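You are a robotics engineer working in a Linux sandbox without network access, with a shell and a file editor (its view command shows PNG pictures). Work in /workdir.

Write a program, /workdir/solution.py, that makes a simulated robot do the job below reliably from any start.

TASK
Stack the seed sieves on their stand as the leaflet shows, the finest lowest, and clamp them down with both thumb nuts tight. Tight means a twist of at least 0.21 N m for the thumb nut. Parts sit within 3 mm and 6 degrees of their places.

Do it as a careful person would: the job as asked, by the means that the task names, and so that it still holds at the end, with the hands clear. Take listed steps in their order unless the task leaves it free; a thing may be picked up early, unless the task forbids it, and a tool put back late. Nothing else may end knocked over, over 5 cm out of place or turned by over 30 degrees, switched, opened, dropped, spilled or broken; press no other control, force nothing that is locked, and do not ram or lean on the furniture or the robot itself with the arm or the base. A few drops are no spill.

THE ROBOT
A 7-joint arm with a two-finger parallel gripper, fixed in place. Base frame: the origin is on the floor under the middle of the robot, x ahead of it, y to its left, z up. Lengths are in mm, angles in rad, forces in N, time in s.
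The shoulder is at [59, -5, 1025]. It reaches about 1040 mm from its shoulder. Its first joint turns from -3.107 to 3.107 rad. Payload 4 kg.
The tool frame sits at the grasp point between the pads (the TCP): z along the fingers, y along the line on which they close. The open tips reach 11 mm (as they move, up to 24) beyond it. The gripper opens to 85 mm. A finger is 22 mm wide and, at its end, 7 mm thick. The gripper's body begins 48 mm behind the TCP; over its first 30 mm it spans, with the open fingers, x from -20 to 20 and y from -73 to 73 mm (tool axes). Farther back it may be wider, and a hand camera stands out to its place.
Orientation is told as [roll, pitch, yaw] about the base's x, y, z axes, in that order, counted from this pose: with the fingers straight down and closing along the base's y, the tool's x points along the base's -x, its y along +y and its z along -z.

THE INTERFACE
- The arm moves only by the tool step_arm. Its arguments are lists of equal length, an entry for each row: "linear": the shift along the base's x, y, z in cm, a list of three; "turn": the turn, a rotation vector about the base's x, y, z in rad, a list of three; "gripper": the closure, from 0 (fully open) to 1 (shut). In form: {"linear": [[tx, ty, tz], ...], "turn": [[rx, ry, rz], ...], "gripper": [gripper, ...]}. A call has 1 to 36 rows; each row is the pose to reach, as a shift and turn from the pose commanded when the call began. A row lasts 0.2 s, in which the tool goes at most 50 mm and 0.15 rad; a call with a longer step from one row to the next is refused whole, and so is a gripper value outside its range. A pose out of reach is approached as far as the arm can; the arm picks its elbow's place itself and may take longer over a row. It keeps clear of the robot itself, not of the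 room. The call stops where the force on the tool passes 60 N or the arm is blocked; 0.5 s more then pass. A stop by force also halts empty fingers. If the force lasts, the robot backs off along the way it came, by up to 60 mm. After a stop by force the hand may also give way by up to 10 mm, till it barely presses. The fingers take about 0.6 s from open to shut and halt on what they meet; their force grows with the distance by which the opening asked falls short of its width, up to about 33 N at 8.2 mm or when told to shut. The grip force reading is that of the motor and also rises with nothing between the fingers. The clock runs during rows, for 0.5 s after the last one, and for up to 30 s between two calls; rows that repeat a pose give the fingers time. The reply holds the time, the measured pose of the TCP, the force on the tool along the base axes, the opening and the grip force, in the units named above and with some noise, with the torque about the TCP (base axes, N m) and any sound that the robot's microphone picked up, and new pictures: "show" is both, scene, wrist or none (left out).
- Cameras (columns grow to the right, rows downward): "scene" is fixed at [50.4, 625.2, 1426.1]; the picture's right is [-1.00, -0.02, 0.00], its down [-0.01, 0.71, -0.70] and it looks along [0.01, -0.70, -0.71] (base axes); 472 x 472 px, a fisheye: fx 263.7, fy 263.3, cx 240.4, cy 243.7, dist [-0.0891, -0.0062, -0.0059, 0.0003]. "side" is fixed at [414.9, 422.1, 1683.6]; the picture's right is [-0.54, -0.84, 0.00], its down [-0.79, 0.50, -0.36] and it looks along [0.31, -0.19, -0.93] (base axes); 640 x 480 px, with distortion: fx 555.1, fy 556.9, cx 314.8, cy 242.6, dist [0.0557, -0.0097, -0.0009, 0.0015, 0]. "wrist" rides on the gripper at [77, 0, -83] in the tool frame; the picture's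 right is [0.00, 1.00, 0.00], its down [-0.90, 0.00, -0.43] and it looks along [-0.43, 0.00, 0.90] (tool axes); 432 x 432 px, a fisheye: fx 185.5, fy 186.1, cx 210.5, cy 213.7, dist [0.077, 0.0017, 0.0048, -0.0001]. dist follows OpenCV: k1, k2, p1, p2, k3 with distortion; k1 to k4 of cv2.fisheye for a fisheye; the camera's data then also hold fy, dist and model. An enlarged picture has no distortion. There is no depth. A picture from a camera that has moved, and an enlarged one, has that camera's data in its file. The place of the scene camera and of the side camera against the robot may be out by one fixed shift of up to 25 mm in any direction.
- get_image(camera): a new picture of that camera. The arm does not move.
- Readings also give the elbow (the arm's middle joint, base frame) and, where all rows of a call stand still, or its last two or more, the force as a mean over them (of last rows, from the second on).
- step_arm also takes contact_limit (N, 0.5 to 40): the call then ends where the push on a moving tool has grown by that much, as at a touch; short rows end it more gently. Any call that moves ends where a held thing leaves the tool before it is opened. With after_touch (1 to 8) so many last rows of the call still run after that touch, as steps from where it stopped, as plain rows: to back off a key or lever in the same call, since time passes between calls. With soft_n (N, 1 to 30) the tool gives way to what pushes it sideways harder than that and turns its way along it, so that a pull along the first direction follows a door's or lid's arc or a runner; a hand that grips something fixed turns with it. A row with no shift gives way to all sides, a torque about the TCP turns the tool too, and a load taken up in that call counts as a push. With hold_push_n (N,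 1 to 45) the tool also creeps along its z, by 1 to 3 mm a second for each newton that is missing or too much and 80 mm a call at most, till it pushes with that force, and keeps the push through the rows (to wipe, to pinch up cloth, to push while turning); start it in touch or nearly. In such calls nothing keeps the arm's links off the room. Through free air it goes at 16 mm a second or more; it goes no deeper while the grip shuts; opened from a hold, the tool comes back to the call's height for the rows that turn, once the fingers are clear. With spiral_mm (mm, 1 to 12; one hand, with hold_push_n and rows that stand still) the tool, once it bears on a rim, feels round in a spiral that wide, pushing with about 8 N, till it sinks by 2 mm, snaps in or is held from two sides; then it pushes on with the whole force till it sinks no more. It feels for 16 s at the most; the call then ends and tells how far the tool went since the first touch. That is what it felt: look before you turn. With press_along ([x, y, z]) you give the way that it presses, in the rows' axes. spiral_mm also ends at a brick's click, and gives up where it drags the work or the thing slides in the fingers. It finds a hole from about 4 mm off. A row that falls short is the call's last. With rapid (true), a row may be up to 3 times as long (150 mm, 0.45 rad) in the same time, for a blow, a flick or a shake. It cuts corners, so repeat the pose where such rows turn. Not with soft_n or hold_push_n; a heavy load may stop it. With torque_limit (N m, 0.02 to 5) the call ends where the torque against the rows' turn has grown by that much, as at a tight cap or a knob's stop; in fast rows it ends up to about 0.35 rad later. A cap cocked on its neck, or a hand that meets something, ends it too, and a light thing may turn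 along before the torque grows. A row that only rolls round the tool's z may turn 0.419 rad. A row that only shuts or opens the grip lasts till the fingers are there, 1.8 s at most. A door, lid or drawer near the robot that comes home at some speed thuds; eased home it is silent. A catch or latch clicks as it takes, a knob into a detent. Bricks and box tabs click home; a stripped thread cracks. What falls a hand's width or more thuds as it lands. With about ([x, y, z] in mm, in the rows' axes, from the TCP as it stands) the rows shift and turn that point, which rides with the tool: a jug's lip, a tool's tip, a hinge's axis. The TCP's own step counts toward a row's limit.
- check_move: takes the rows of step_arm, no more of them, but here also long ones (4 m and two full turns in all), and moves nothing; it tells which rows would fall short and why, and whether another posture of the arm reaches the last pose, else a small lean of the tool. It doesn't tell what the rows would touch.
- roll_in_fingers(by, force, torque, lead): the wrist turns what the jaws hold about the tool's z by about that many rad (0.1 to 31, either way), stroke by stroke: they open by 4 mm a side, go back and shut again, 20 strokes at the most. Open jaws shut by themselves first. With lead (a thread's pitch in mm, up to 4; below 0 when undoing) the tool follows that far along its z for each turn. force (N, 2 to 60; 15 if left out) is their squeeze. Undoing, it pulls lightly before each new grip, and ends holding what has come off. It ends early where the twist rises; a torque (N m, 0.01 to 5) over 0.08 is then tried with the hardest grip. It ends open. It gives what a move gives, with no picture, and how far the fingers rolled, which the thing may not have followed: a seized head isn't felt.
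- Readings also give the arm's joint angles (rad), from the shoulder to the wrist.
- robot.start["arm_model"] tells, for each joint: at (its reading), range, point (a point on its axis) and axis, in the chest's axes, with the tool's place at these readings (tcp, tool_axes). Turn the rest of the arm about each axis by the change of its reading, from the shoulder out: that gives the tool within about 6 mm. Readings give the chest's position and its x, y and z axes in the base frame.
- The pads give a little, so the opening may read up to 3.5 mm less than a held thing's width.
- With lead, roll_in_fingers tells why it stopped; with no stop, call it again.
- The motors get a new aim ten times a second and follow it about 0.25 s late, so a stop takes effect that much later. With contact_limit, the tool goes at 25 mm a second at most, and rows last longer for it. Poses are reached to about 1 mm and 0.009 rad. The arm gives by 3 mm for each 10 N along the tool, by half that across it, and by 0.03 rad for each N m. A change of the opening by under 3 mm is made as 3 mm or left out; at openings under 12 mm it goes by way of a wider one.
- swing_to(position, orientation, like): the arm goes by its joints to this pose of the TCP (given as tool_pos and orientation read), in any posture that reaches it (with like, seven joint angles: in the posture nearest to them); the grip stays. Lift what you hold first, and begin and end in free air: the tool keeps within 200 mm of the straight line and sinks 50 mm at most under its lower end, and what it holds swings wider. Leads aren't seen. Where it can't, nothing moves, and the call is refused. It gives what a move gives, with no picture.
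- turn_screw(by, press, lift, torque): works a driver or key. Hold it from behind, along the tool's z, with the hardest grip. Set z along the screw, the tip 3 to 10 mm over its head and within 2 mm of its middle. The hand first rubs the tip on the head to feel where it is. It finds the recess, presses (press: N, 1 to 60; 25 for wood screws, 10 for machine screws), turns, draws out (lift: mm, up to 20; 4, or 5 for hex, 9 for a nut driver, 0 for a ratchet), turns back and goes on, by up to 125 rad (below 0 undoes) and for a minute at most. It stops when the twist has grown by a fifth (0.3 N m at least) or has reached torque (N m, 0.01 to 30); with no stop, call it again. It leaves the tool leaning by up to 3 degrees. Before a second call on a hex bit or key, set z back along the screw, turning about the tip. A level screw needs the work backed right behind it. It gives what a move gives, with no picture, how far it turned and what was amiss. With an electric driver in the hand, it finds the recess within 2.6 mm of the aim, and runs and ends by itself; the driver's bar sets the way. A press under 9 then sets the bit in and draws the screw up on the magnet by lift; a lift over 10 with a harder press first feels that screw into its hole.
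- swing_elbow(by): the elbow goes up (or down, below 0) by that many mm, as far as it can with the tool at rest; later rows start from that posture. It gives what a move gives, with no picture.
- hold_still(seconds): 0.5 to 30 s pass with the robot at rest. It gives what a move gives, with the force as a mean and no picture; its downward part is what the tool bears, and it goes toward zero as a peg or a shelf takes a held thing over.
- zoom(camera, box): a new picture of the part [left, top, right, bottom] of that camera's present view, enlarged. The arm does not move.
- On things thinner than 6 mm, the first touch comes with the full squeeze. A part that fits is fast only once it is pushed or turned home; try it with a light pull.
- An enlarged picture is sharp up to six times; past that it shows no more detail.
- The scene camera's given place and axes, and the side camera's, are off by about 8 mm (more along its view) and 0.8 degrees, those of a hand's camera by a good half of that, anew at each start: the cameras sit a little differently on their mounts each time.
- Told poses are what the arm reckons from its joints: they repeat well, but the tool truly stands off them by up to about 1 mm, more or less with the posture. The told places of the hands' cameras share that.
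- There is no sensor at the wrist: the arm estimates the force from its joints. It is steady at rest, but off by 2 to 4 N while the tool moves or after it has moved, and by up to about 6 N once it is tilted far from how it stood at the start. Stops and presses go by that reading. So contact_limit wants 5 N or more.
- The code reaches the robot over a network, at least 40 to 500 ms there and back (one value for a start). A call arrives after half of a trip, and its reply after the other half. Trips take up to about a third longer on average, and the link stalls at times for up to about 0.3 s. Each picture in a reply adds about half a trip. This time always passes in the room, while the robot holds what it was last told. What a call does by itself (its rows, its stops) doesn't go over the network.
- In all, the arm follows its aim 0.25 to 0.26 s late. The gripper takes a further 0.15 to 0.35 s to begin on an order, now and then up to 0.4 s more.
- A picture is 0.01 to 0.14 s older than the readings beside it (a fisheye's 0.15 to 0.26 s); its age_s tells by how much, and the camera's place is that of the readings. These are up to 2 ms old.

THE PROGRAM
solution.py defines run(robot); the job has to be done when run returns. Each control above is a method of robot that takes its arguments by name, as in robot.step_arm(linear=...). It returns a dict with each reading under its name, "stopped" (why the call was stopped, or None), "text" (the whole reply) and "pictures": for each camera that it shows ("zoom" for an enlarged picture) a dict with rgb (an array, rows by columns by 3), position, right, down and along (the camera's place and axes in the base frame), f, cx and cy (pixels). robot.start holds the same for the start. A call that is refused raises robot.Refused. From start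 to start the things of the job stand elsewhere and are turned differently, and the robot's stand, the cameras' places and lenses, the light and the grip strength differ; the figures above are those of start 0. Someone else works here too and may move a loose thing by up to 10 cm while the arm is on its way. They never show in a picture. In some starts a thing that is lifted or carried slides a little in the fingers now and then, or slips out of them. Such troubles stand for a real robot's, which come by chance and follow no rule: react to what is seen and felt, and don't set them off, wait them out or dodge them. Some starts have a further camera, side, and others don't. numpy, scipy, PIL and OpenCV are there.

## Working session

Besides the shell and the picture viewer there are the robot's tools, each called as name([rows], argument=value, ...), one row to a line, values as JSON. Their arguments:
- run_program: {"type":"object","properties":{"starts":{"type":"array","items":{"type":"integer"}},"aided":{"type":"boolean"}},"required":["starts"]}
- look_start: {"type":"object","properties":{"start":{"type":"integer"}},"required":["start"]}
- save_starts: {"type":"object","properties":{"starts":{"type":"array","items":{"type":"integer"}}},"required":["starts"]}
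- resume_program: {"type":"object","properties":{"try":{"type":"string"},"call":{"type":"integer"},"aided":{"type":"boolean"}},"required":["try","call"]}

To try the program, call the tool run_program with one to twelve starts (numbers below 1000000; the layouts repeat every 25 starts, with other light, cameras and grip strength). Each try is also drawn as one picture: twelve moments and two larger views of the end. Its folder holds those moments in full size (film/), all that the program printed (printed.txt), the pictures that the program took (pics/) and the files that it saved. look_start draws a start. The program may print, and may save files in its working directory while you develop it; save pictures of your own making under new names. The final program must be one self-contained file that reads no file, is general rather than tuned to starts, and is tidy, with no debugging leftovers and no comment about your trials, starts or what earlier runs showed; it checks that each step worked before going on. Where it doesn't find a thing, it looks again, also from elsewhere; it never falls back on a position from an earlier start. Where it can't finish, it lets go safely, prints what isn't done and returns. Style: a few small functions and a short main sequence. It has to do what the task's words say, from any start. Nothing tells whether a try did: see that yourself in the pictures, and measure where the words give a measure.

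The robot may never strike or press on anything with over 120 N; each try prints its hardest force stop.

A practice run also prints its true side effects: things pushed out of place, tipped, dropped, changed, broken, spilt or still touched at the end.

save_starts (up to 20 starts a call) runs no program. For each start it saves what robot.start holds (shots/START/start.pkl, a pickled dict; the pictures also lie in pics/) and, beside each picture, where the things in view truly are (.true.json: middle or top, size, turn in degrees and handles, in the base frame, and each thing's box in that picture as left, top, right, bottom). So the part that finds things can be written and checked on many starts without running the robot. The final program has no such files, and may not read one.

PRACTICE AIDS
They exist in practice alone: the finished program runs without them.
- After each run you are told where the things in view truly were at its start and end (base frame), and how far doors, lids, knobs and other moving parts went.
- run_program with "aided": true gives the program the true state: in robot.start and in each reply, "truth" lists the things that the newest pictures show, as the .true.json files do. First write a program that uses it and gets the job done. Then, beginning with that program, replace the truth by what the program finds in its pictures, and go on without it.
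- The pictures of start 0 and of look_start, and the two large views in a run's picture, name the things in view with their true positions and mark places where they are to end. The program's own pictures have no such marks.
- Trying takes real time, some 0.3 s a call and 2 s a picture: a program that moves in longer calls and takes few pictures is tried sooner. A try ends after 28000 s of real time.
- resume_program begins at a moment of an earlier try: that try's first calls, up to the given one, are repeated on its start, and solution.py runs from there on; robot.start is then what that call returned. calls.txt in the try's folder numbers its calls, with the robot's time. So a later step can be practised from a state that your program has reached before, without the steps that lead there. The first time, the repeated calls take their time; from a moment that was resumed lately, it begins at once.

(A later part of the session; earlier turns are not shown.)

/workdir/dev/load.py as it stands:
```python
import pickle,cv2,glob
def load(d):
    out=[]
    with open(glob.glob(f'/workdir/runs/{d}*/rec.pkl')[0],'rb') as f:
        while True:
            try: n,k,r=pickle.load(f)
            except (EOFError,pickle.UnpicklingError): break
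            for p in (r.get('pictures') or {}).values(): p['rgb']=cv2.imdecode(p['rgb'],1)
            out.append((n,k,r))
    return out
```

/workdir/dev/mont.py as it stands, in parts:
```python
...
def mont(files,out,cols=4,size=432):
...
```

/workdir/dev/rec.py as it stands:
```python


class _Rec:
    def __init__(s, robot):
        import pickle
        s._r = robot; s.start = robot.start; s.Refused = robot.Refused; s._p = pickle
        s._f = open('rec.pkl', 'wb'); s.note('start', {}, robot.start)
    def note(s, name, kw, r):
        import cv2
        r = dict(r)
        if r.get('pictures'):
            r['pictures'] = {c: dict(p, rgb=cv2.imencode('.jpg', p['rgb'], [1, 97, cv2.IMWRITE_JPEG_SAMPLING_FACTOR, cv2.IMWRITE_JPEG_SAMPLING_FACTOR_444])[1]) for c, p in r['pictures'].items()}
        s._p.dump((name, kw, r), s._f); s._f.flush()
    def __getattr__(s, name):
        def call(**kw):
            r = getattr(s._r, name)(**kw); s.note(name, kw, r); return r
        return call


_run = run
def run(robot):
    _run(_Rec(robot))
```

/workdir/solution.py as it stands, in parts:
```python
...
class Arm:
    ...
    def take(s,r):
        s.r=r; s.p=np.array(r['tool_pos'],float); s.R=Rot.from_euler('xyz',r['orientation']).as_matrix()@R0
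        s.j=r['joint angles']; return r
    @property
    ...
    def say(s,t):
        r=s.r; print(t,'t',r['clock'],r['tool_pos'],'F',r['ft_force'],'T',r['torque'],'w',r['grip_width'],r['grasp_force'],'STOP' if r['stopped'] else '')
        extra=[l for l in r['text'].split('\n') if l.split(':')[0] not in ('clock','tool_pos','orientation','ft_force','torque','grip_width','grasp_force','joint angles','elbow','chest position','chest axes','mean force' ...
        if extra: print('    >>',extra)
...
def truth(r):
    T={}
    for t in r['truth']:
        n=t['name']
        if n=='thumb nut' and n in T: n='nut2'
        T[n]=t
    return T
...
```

View /workdir/pics/a.png

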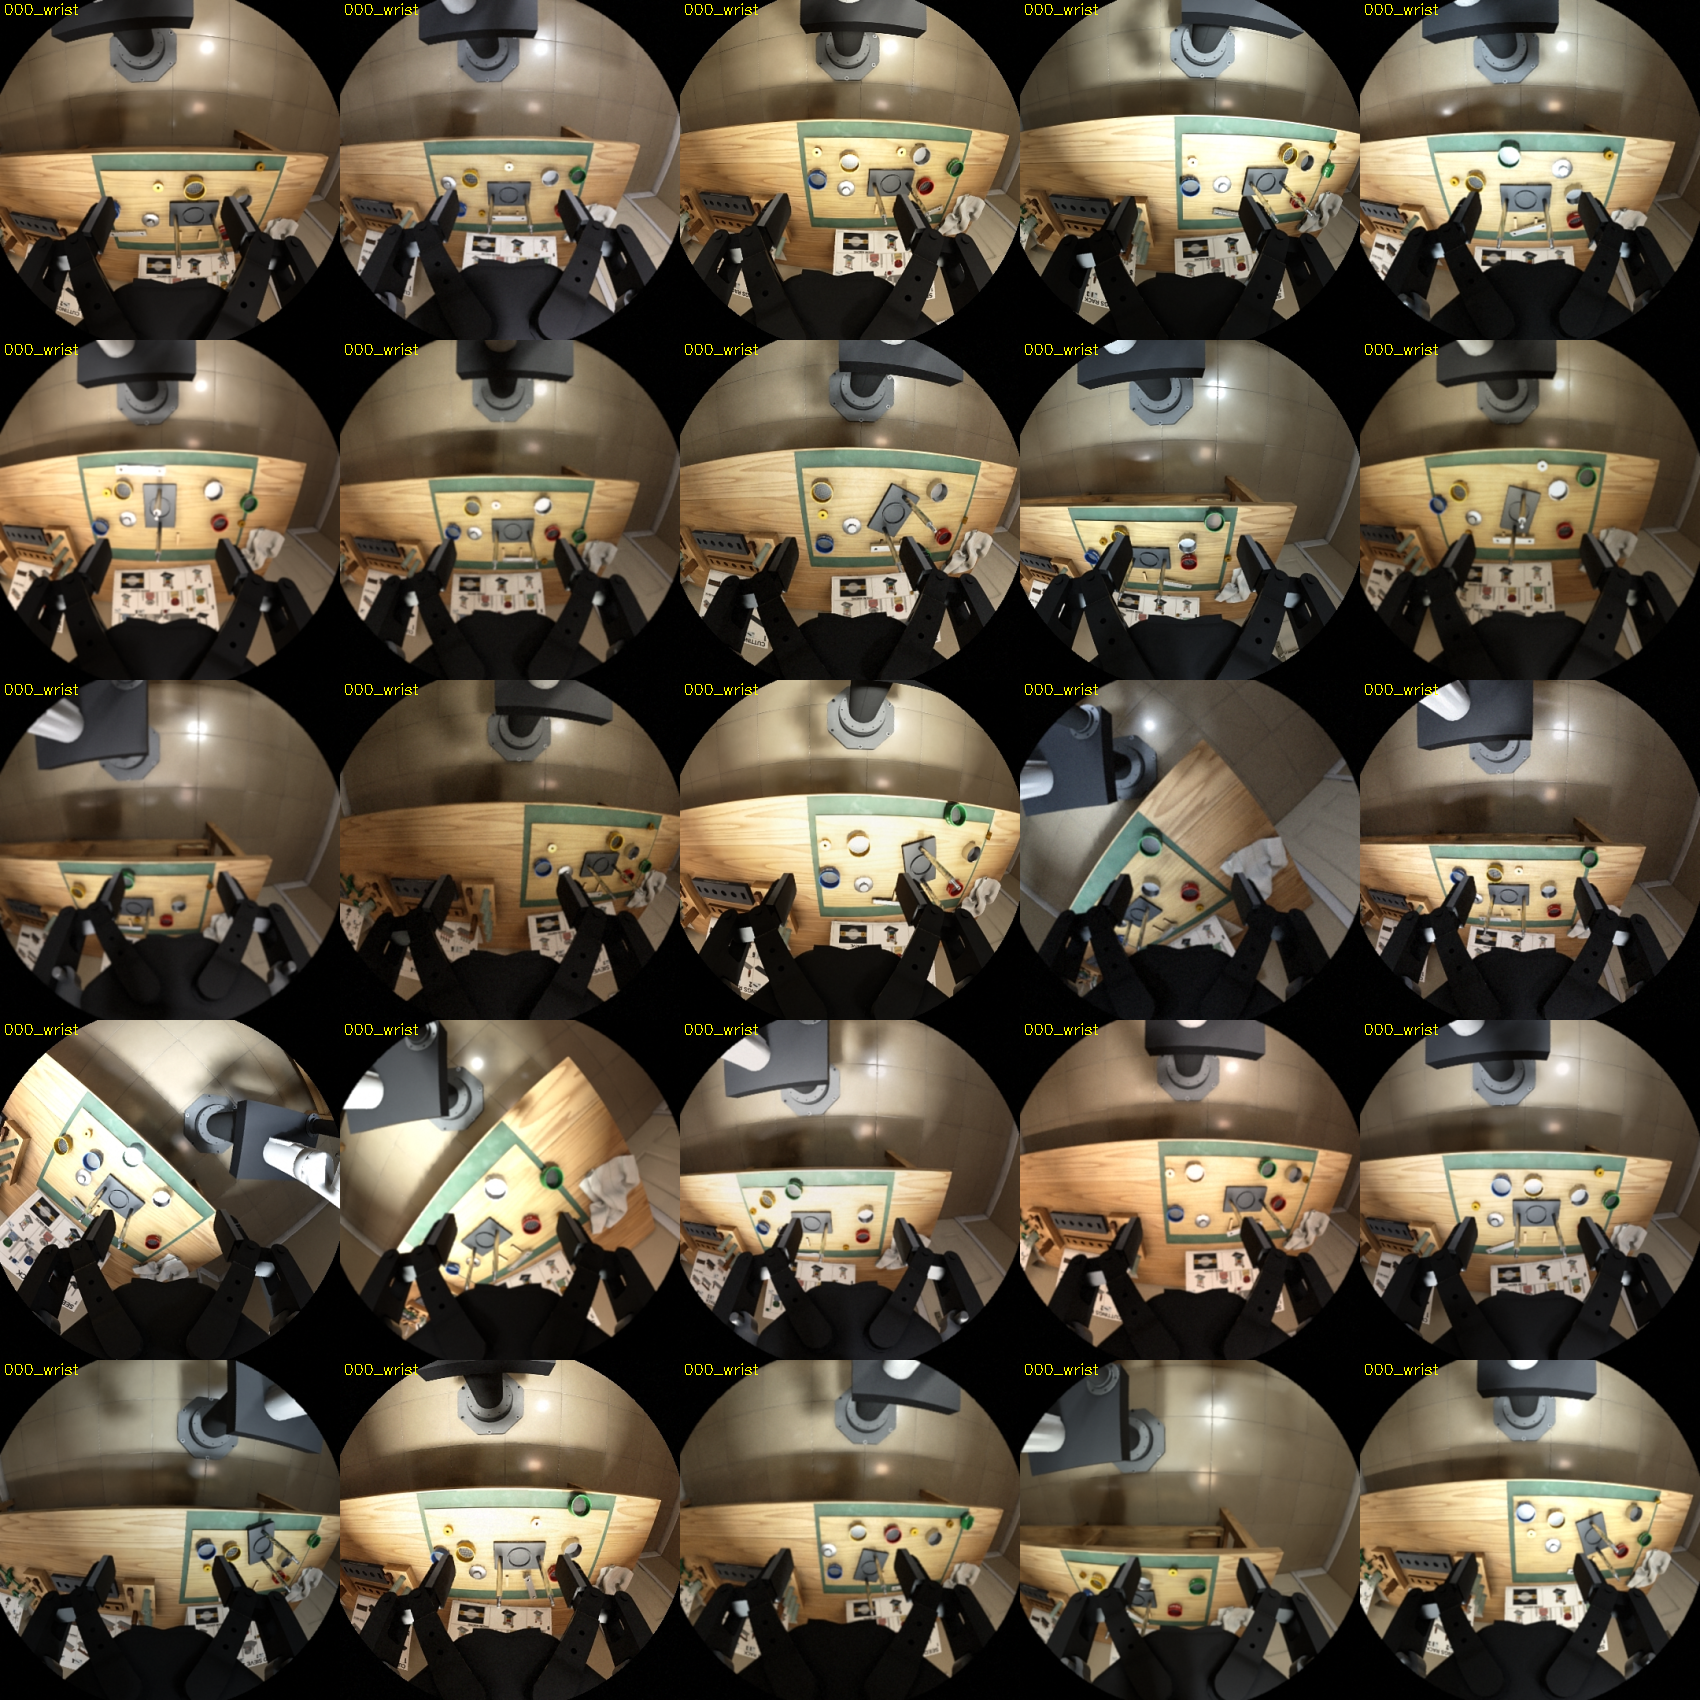

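```bash
cd /workdir; python3 - <<'E'
import sys; sys.path.insert(0,'dev')
from load import *; from mont import mont
L=load('007')
pics=[r['pictures']['zoom'] for n,k,r in L if n=='zoom']
print(len(pics)); print({k:v for k,v in pics[53].items() if k!='rgb'})
mont([pics[i]['rgb'][...,::-1] for i in [0,1,3,20,53,54,56,57,59,60,61,62,63,64,65,66]],'pics/a.png',4,432)
L=load('009')
pics=[r['pictures']['zoom'] for n,k,r in L if n=='zoom']+[r['pictures']['zoom'] for n,k,r in load('008') if n=='zoom']
print(len(pics))
mont([p['rgb'][...,::-1] for p in pics][:20],'pics/b.png',4,432)
E
ls runs/005_start1/pics runs/006_start1/pics | head -120
```

```text
67
{'position': array([ 571.3,  235.5, 1083.9]), 'right': array([ 0.9779, -0.1952, -0.0754]), 'down': array([-0.1918, -0.9802,  0.0498]), 'along': array([-0.0836, -0.0343, -0.996 ]), 'f': 1611.6, 'cx': 229.7, 'cy': 716.2, 'age_s': 0.186}
39
runs/005_start1/pics:
000_scene.json
000_scene.png
000_side.json
000_side.png
000_wrist.json
000_wrist.png
002_zoom.json
002_zoom.png
003_zoom.json
003_zoom.png
006_zoom.json
006_zoom.png
007_wrist.json
007_wrist.png
008_zoom.json
008_zoom.png
009_zoom.json
009_zoom.png
010_zoom.json
010_zoom.png
011_wrist.json
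011_wrist.png
012_zoom.json
012_zoom.png
013_zoom.json
013_zoom.png
014_zoom.json
014_zoom.png
017_wrist.json
017_wrist.png
018_zoom.json
018_zoom.png
022_wrist.json
022_wrist.png
023_zoom.json
023_zoom.png
024_zoom.json
024_zoom.png
027_wrist.json
027_wrist.png
029_wrist.json
029_wrist.png
031_zoom.json
031_zoom.png
032_zoom.json
032_zoom.png
033_wrist.json
033_wrist.png
037_wrist.json
037_wrist.png

runs/006_start1/pics:
000_scene.json
000_scene.png
000_side.json
000_side.png
000_wrist.json
000_wrist.png
007_zoom.json
007_zoom.png
012_zoom.json
012_zoom.png
013_zoom.json
013_zoom.png
024_zoom.json
024_zoom.png
026_side.json
026_side.png
031_zoom.json
031_zoom.png
036_zoom.json
036_zoom.png
037_zoom.json
037_zoom.png
047_zoom.json
047_zoom.png
048_side.json
048_side.png
054_zoom.json
054_zoom.png
059_zoom.json
059_zoom.png
060_zoom.json
060_zoom.png
070_zoom.json
070_zoom.png
071_side.json
071_side.png
076_zoom.json
076_zoom.png
081_zoom.json
081_zoom.png
082_zoom.json
082_zoom.png
093_zoom.json
093_zoom.png
094_side.json
094_side.png
098_zoom.json
098_zoom.png
103_zoom.json
103_zoom.png
104_zoom.json
104_zoom.png
114_zoom.json
114_zoom.png
115_side.json
115_side.png
120_zoom.json
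120_zoom.png
124_zoom.json
124_zoom.png
125_zoom.json
125_zoom.png
135_zoom.json
135_zoom.png
136_side.json
136_side.png
139_wrist.json
```

View /workdir/pics/a.png

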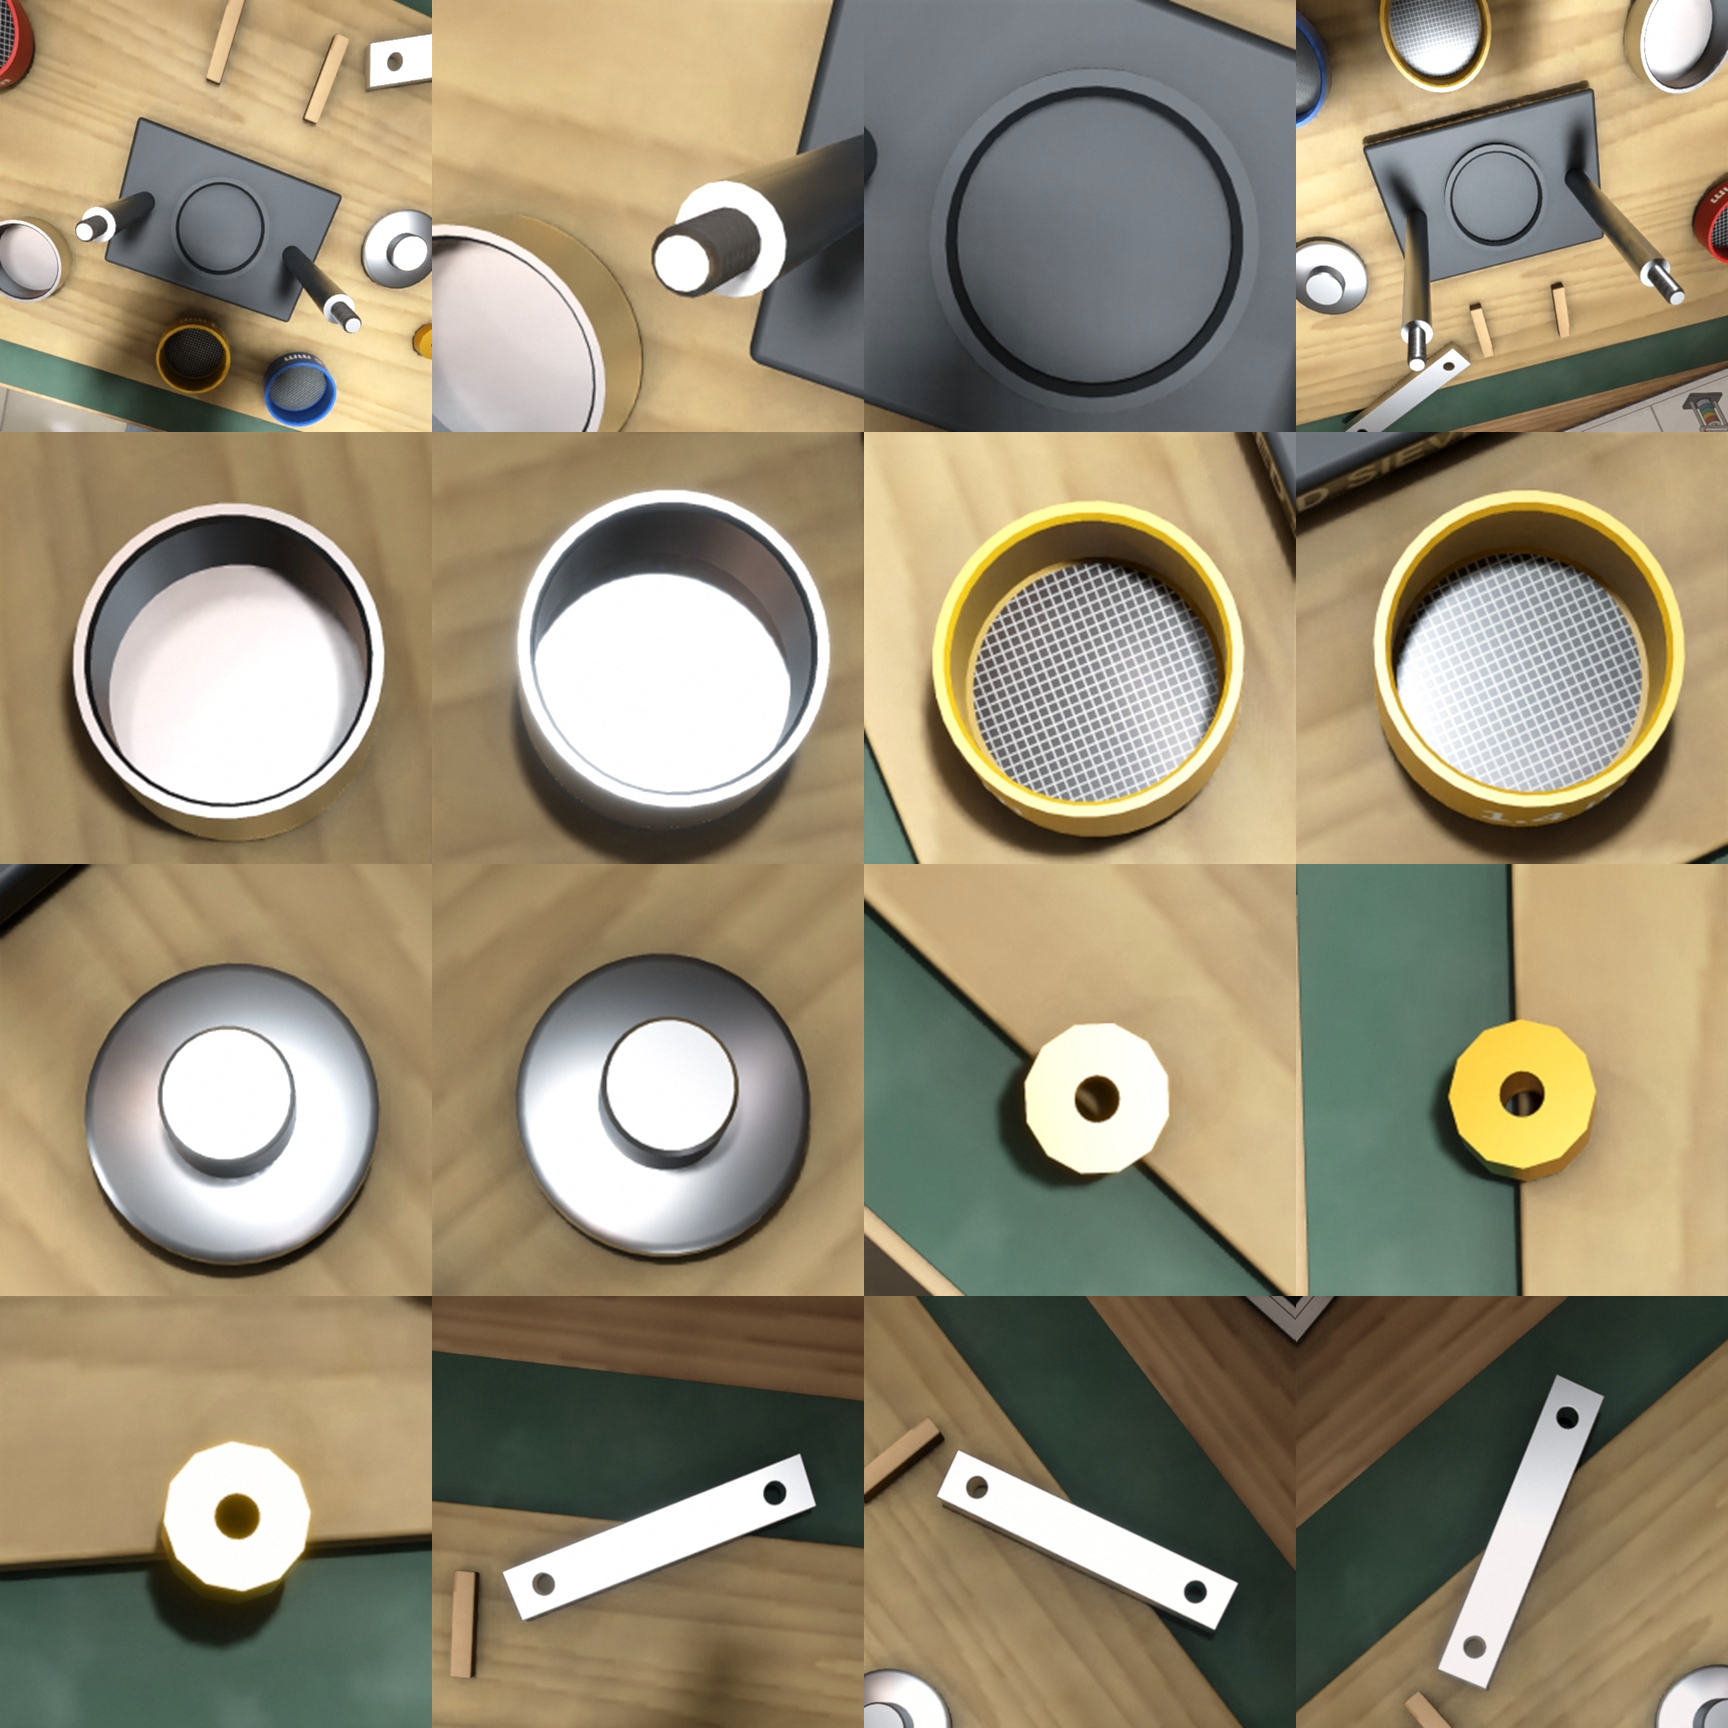

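View /workdir/pics/b.png

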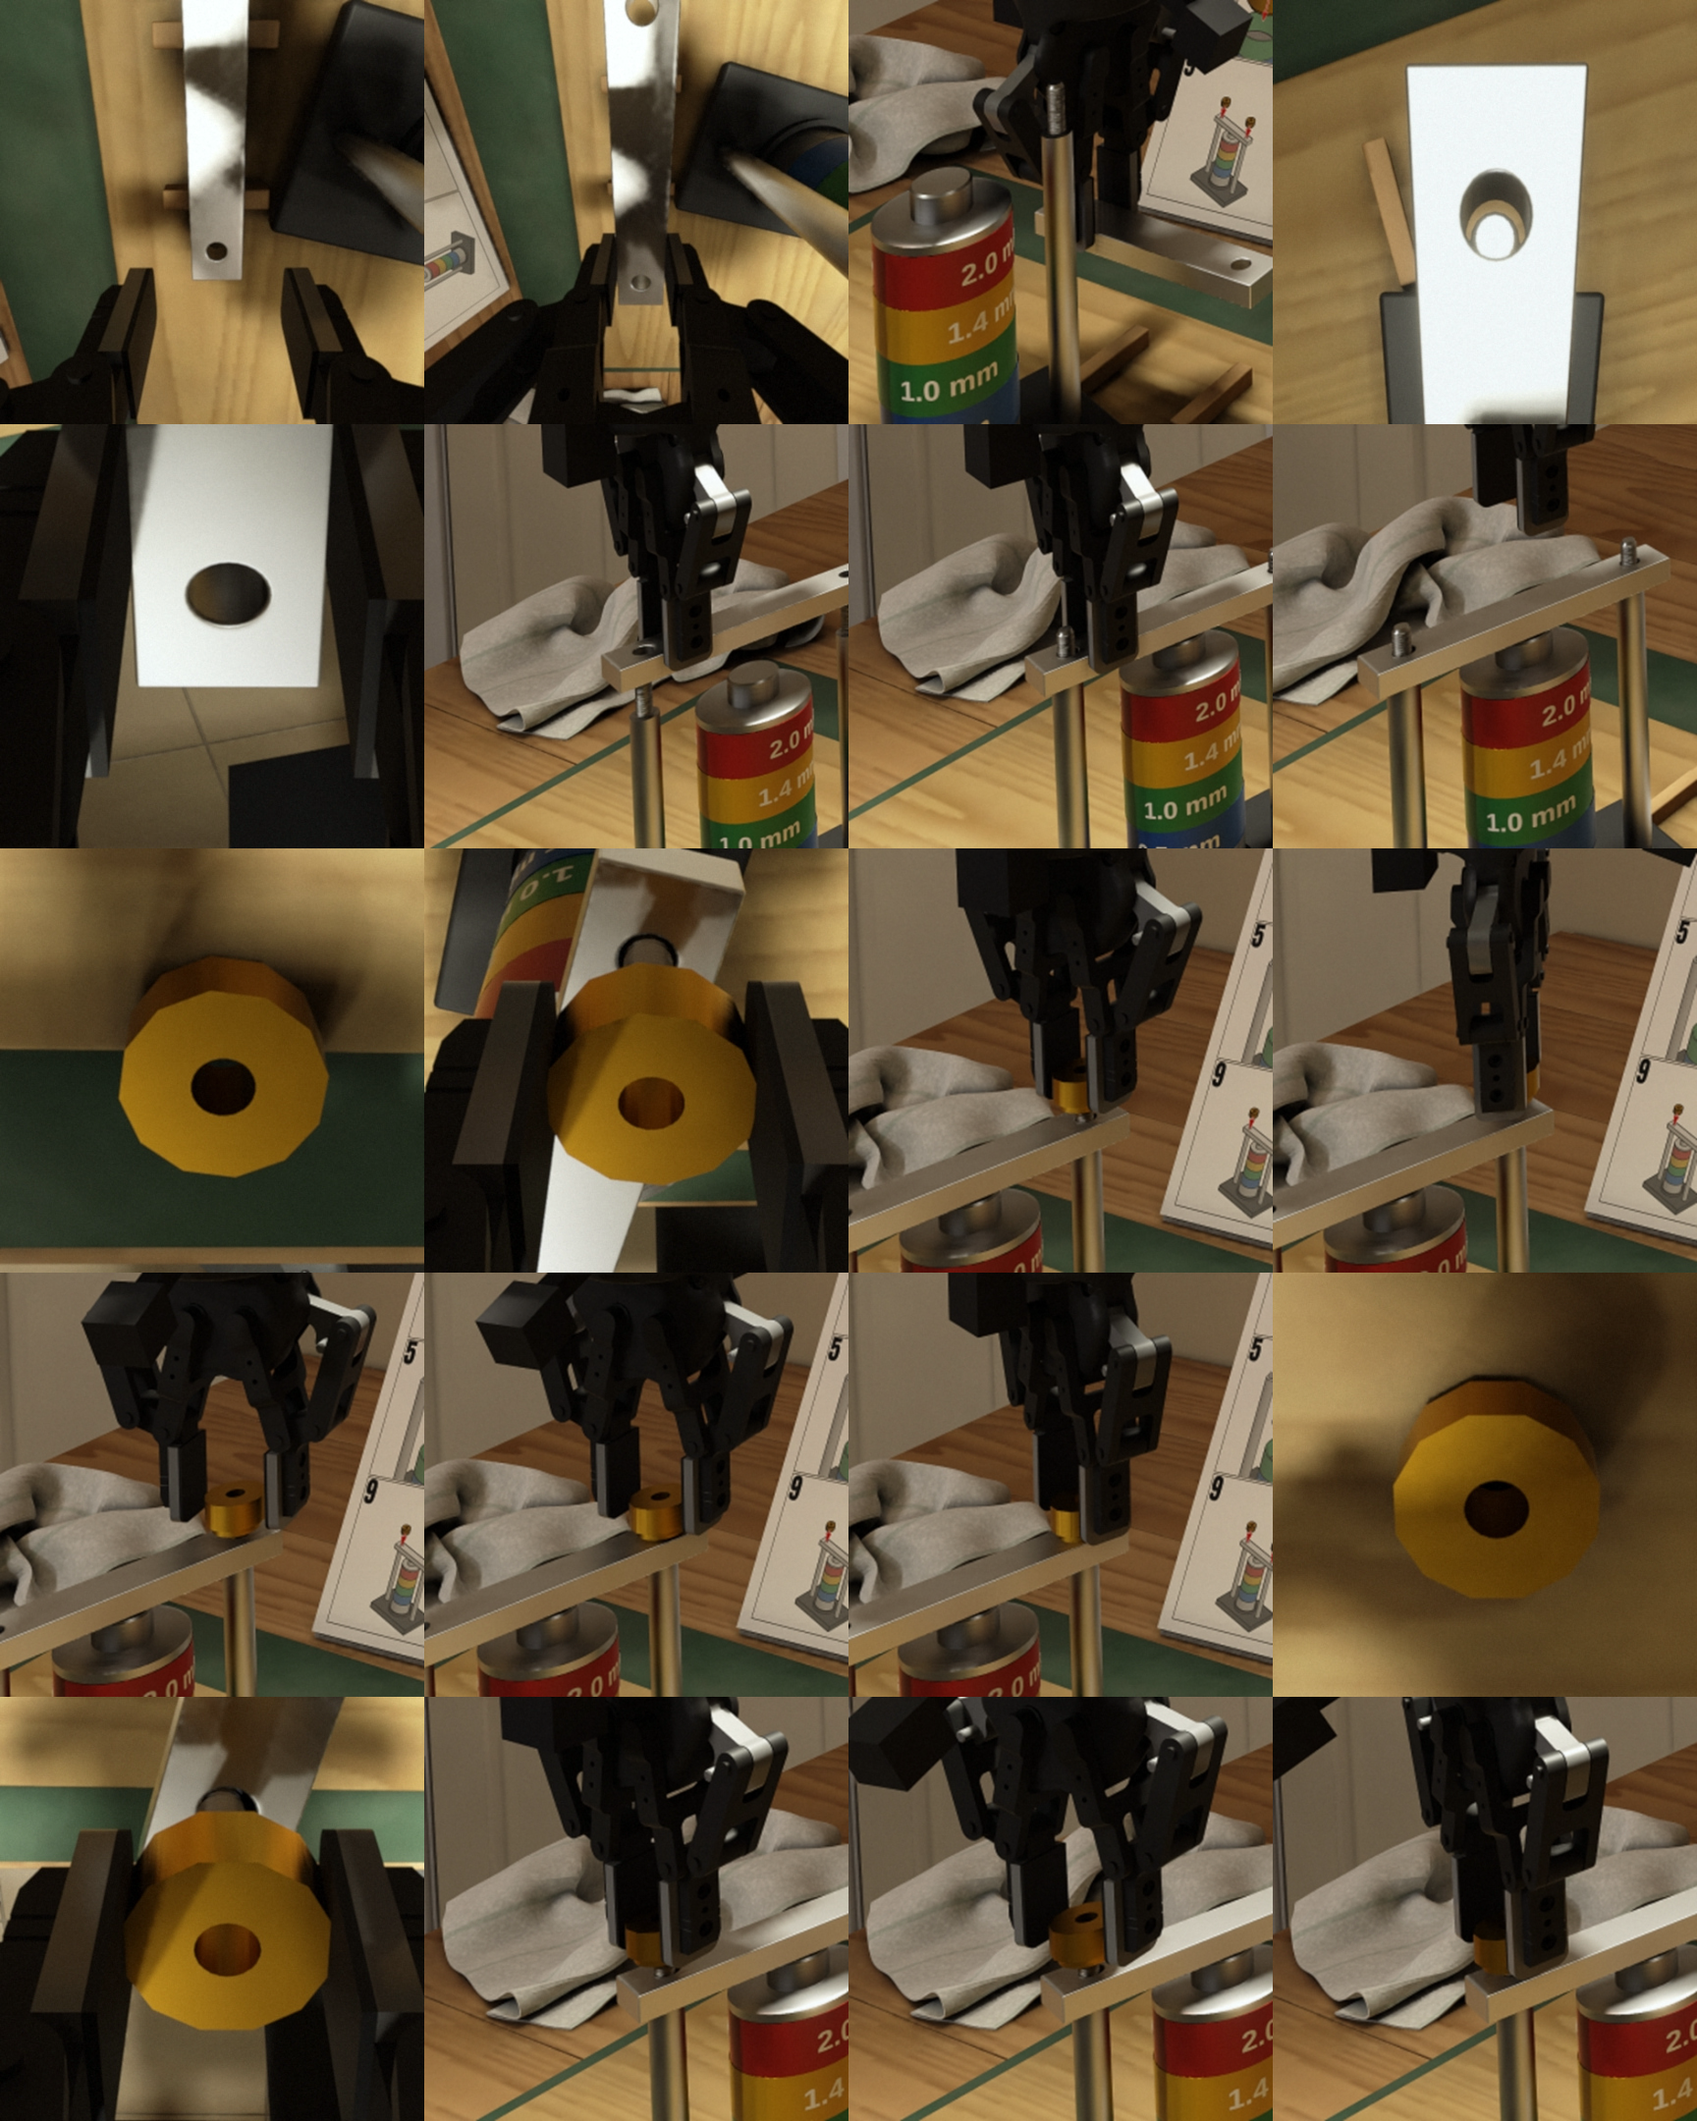

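```bash
mkdir -p /workdir/src && cd /workdir && cat > dev/collect.py <<'E'
import numpy as np, cv2
from scipy.spatial.transform import Rotation as Rot
inv=np.linalg.inv
def frame(position=(0,0,0), turn=(0,0,0)):
    T=np.eye(4); T[:3,3]=position; T[:3,:3]=Rot.from_rotvec(turn).as_matrix(); return T
def apply(T,P): return np.asarray(P)@T[:3,:3].T+T[:3,3]
def wrap(a): return (a+np.pi)%(2*np.pi)-np.pi
def tool_frame(position,yaw,lean=(0,0,0)):
    return frame(position,lean)@frame(turn=(0,0,yaw))@np.diag([1.,-1,-1,1])
def yaw_and_lean(T):
    z=T[:3,2]; lean=np.array([z[1],-z[0],0])/np.sinc(np.arccos(np.clip(-z[2],-1,1))/np.pi)
    x=frame(turn=-lean)[:3,:3]@T[:3,0]
    return np.arctan2(x[1],x[0]),lean
def cam_frame(p):
    T=frame(p['position']); T[:3,:3]=Rot.from_matrix(np.c_[p['right'],p['down'],p['along']]).as_matrix(); return T
class Arm:
    def __init__(s,robot):
        s.robot=robot; s.opening=85.; s.read(robot.start)
        s.shoulder=np.add(robot.start['chest position'],[*robot.start['arm_model']['point'][0][:2],0])
        s.lens=robot.start['pictures']['wrist']; s.mount=inv(s.pose)@cam_frame(s.lens)
    def read(s,r):
        s.reply=r; s.pose=frame(r['tool_pos'],Rot.from_euler('xyz',r['orientation']).as_rotvec())@np.diag([-1.,1,-1,1]); return r
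    def bearing(s,p): return np.arctan2(p[1]-s.shoulder[1],p[0]-s.shoulder[0])
    def near(s,T):
        w=apply(T,[0,0,-309.5])-s.shoulder; r=np.hypot(*w[:2]); ex=max(0,r-np.sqrt(728**2-w[2]**2))
        return frame(-ex*np.r_[w[:2],0]/r)@T
    def move(s,T,**kw):
        (y0,l0),(y1,l1)=yaw_and_lean(s.pose),yaw_and_lean(T); p0,p1=s.pose[:3,3],T[:3,3]
        b0=s.bearing(p0); j=s.reply['joint angles'][6]
        y0=b0+j+wrap(y0-b0-j); b1=b0+wrap(s.bearing(p1)-b0); y1=b1+wrap(y1-b1)
        n=int(1+max(np.linalg.norm(p1-p0)/40,(abs(y1-y0)+np.linalg.norm(l1-l0))/.13))
        rows=[tool_frame(p0+t*(p1-p0),y0+t*(y1-y0),l0+t*(l1-l0)) for t in np.arange(1,n+1)/n]+[T]
        for i in range(0,len(rows),22):
            c=rows[i:i+22]
            r=s.read(s.robot.step_arm(linear=[((R[:3,3]-s.pose[:3,3])/10).tolist() for R in c],turn=[Rot.from_matrix(R[:3,:3]@s.pose[:3,:3].T).as_rotvec().tolist() for R in c],gripper=[1-s.opening/85]*len(c),**kw))
        e=np.linalg.norm(s.pose[:3,3]-p1)
        if e>2 or r['stopped']: print('SHORT',e,r['stopped'],r['joint angles'],r['text'][-300:])
    def zoom(s,P,half):
        q=apply(inv(s.pose@s.mount),P); c=s.lens
        K=np.array([[c['f'],0,c['cx']],[0,c['fy'],c['cy']],[0,0,1]])
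        uv=cv2.fisheye.projectPoints(q.reshape(1,1,3),np.zeros(3),np.zeros(3),K,np.array(c['dist']))[0].ravel()
        h=max(20,np.arctan(half/np.linalg.norm(q))*c['f']*1.05)
        return s.robot.zoom(camera='wrist',box=np.clip(np.r_[uv-h,uv+h],0,431).astype(int).tolist())['pictures']['zoom']
    def aim(s,eye,yaw,lean=(0,0,0)):
        T=tool_frame((0,0,0),yaw,lean); T[:3,3]=eye-apply(T,s.mount[:3,3]); s.move(s.near(T))
def outward(b,t): return t*np.array([np.sin(b),-np.cos(b),0])
def run(robot):
    import json,glob,pickle
    a=Arm(robot); print(robot.start['joint angles'])
    T={}
    for t in robot.start['truth']:
        T[t['name'] if t['name'] not in T else 'nut2']=t
    c=a.lens; rgb=cv2.GaussianBlur(c['rgb'],(0,0),1).astype(float)
    m=(rgb[...,1]>1.08*rgb[...,0]+4)&(rgb[...,1]>rgb[...,2]); v,u=np.nonzero(m)
    K=np.array([[c['f'],0,c['cx']],[0,c['fy'],c['cy']],[0,0,1]])
    xy=cv2.fisheye.undistortPoints(np.c_[u,v].astype(float)[None],K,np.array(c['dist']))[0]
    C=cam_frame(c); d=np.c_[xy,np.ones(len(xy))]@C[:3,:3].T; P=C[:3,3]+d*((745-C[2,3])/d[:,2:])
    mid=np.median(P,0); b=a.bearing(mid); print('mid',mid)
    up=a.pose.copy(); up[2,3]=max(up[2,3],1120); a.move(up)
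    p=a.shoulder+[450*np.cos(b),450*np.sin(b),100]
    try:
        a.read(robot.swing_to(position=p.tolist(),orientation=[0,0,float(wrap(b-np.pi))],like=[float(-b),.3,0,1.4,0,1.4,0]))
    except robot.Refused as e: print('REFUSED',e)
    print('after swing',b,a.reply['joint angles'],a.reply['clock'],a.reply['tool_pos'])
    for side in (-1,1):
        e=a.shoulder+apply(frame(turn=(0,0,b)),[570,side*70,230]); a.aim(e,b,outward(b,.35))
        robot.get_image(camera='wrist'); a.zoom(e*[1,1,0]+[0,0,745],450)
    r=a.read(robot.step_arm(linear=[[0,0,0]],turn=[[0,0,0]],gripper=[0],show='both'))
    for t in r['truth']:
        if t['name']=='thumb nut':
            if 'thumb nut' in T and np.linalg.norm(np.subtract(T['thumb nut']['centre'],t['centre']))>15: T['nut2']=t
            else: T['thumb nut']=t
        else: T[t['name']]=t
    st=T['sieve stand']; S=frame(np.array(st['centre'])*[1,1,0]+[0,0,749],(0,0,np.radians(st['yaw'])))
    if 'sieve board' in T: B=frame(np.array(T['sieve board']['centre'])*[1,1,0]+[0,0,749],(0,0,np.radians(T['sieve board']['yaw'])))
    else: print('NO BOARD'); B=frame(S[:3,3],(0,0,-np.pi/2))
    for al,ac in ((-170,-110),(0,-110),(170,-110),(170,50),(0,50),(-170,50)):
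        e=apply(B,[al,ac,380]); b=a.bearing(e); a.aim(e,b,outward(b,.3))
        for x in ((-140,140) if al==0 else (al*.9,)): a.zoom(apply(B,[x,-10,0]),230)
    b=a.bearing(S[:3,3]); y=np.radians(st['yaw'])
    yaws=sorted([wrap(y+np.pi/4+k*np.pi/2-b) for k in range(4)],key=abs)[:3]
    poses=[tool_frame(apply(S,[0,0,240]),b+k) for k in sorted(yaws)]
    for s_ in (-1,1):
        P=tool_frame(apply(S,[0,0,150]),b+yaws[0],s_*.45*np.array([np.cos(b),np.sin(b),0]))@frame((0,0,-130)); poses.append(P)
    for P in poses:
        a.move(a.near(P))
        for q,h in (((56,0,178),28),((-56,0,178),28),((0,0,16),100)): a.zoom(apply(S,q),h)
    print(a.reply['joint angles'])
    for n,t in T.items():
        if n in ('catch pan','blue sieve','green sieve','yellow sieve','red sieve','sieve lid','clamp bar','thumb nut','nut2'):
            c=np.array(t['centre']); b=a.bearing(c); r=np.linalg.norm((c-a.shoulder)[:2])
            P=tool_frame([c[0],c[1],749+230],b+.6,outward(b,max(0,(r-670)/400))); a.move(a.near(P))
            a.zoom(c,90 if n=='clamp bar' else 50); print('close',n)
E
cat dev/collect.py dev/rec.py > solution.py
```

```text
(no output)
```

run_program(starts=[27,40], aided=true)

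```text
start 27: the program ran to its end; ended at 83 s after 61 calls; force stops 0; side effects: none; picture: runs/013_start27/film.png
truly, at the start (base frame, mm): sieve stand middle [629.0, 140.0, 842.0], turned -90.0 degrees; catch pan middle [528.0, 220.0, 764.0], turned -84.0 degrees; blue sieve middle [613.0, -94.0, 764.0], turned 32.0 degrees; green sieve middle [570.0, 370.0, 764.0], turned 140.0 degrees; yellow sieve middle [554.0, 5.0, 764.0], turned -90.0 degrees; red sieve middle [639.0, 265.0, 764.0], turned -159.0 degrees; sieve lid middle [652.0, -5.0, 761.0], turned 87.0 degrees; clamp bar middle [777.0, 319.0, 755.0], turned 112.0 degrees; thumb nut middle [521.0, 158.0, 757.0], turned -9.0 degrees; thumb nut middle [524.0, -90.0, 757.0], turned -87.0 degrees; clear tube middle [726.0, -275.0, 806.0], turned -90.0 degrees
truly, at the end (base frame, mm): sieve stand middle [629.0, 140.0, 842.0], turned -90.0 degrees; catch pan middle [528.0, 220.0, 764.0], turned -84.0 degrees; blue sieve middle [613.0, -94.0, 764.0], turned 32.0 degrees; green sieve middle [570.0, 370.0, 764.0], turned 140.0 degrees; yellow sieve middle [554.0, 5.0, 764.0], turned -90.0 degrees; red sieve middle [639.0, 265.0, 764.0], turned -159.0 degrees; sieve lid middle [652.0, -5.0, 761.0], turned 87.0 degrees; clamp bar middle [777.0, 319.0, 755.0], turned 112.0 degrees; thumb nut middle [521.0, 158.0, 757.0], turned -9.0 degrees; thumb nut middle [524.0, -90.0, 757.0], turned -87.0 degrees; clear tube middle [726.0, -275.0, 806.0], turned -90.0 degrees; sieve board middle [639.0, 140.0, 750.0], turned -90.0 degrees; clear tube middle [786.0, -275.0, 806.0], turned -90.0 degrees; walnut peg middle [748.0, -335.0, 790.0], turned -90.0 degrees; clear tube middle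 [846.0, -275.0, 806.0], turned -90.0 degrees
[-0.18, 0.22, 0.384, 1.412, -0.08, 1.525, -2.583]
mid [467.83130478  12.76410696 745.        ]
after swing 0.03151681544934063 [-0.016, 0.332, -0.065, 1.204, 0.021, 1.607, -0.016] 9.4 [509.8, 13.5, 1125.0]
[-0.204, 0.833, -0.356, 0.824, -0.182, 1.607, 0.733]
close catch pan
close blue sieve
close green sieve
close yellow sieve
close red sieve
close sieve lid
close clamp bar
close thumb nut
close nut2

start 40: the program ran to its end; ended at 83 s after 61 calls; force stops 0; side effects: none; picture: runs/013_start40/film.png
truly, at the start (base frame, mm): sieve stand middle [225.0, -523.0, 842.0], turned -135.0 degrees; catch pan middle [218.0, -381.0, 764.0], turned -173.0 degrees; blue sieve middle [94.0, -588.0, 764.0], turned 42.0 degrees; green sieve middle [87.0, -462.0, 764.0], turned -39.0 degrees; yellow sieve middle [39.0, -686.0, 764.0], turned 112.0 degrees; red sieve middle [416.0, -418.0, 764.0], turned 22.0 degrees; sieve lid middle [151.0, -639.0, 761.0], turned -135.0 degrees; clamp bar middle [287.0, -665.0, 760.0], turned -146.0 degrees; thumb nut middle [453.0, -538.0, 755.0], turned -84.0 degrees; thumb nut middle [13.0, -597.0, 757.0], turned 131.0 degrees
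truly, at the end (base frame, mm): sieve stand middle [225.0, -523.0, 842.0], turned -135.0 degrees; catch pan middle [218.0, -381.0, 764.0], turned -173.0 degrees; blue sieve middle [94.0, -588.0, 764.0], turned 42.0 degrees; green sieve middle [87.0, -462.0, 764.0], turned -39.0 degrees; yellow sieve middle [39.0, -686.0, 764.0], turned 112.0 degrees; red sieve middle [416.0, -418.0, 764.0], turned 22.0 degrees; sieve lid middle [151.0, -639.0, 761.0], turned -135.0 degrees; clamp bar middle [287.0, -665.0, 760.0], turned -146.0 degrees; thumb nut middle [453.0, -538.0, 755.0], turned -84.0 degrees; thumb nut middle [13.0, -597.0, 757.0], turned 131.0 degrees; sieve board middle [233.0, -530.0, 750.0], turned -135.0 degrees; clear tube middle [1.0, -885.0, 806.0], turned -135.0 degrees; clear tube middle [43.0, -927.0, 806.0], turned -135.0 degrees; walnut peg middle [-26.0, -943.0, 790.0], turned -135.0 degrees; clear tube middle [85.0, -969.0, 806.0], turned -135.0 degrees
[-2.162, 0.244, 0.003, 1.576, -0.002, 1.321, -0.976]
mid [  54.34172037 -456.23316824  745.        ]
after swing -1.5832005758627117 [0.813, -0.764, 1.464, 1.236, 0.81, 1.885, -0.663] 9.7 [54.5, -449.7, 1124.5]
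[1.021, -1.07, 1.641, 1.072, 0.656, 1.625, -0.602]
close catch pan
close blue sieve
close green sieve
close yellow sieve
close red sieve
close sieve lid
close clamp bar
close thumb nut
close nut2
```

```bash
cd /workdir; sed -i 's/like=\[float(-b)/like=[float(b)/' dev/collect.py; cat dev/collect.py dev/rec.py > solution.py; python3 - <<'E'
import sys; sys.path.insert(0,'dev')
from load import *; from mont import mont
L=load('013_start40')
pics=[p for n,k,r in L if n in('zoom','get_image') for p in r['pictures'].values()]
print(len(pics)); print([round(p['f']) for p in pics])
mont([p['rgb'][...,::-1] for p in pics],'pics/a.png',6,300)
E
```

```text
36
[186, 187, 186, 187, 264, 268, 161, 269, 313, 300, 273, 313, 1041, 1284, 608, 1041, 1284, 603, 1289, 1038, 608, 1431, 1428, 669, 1215, 1612, 626, 1222, 1213, 1220, 1244, 1217, 1237, 686, 1258, 1256]
```

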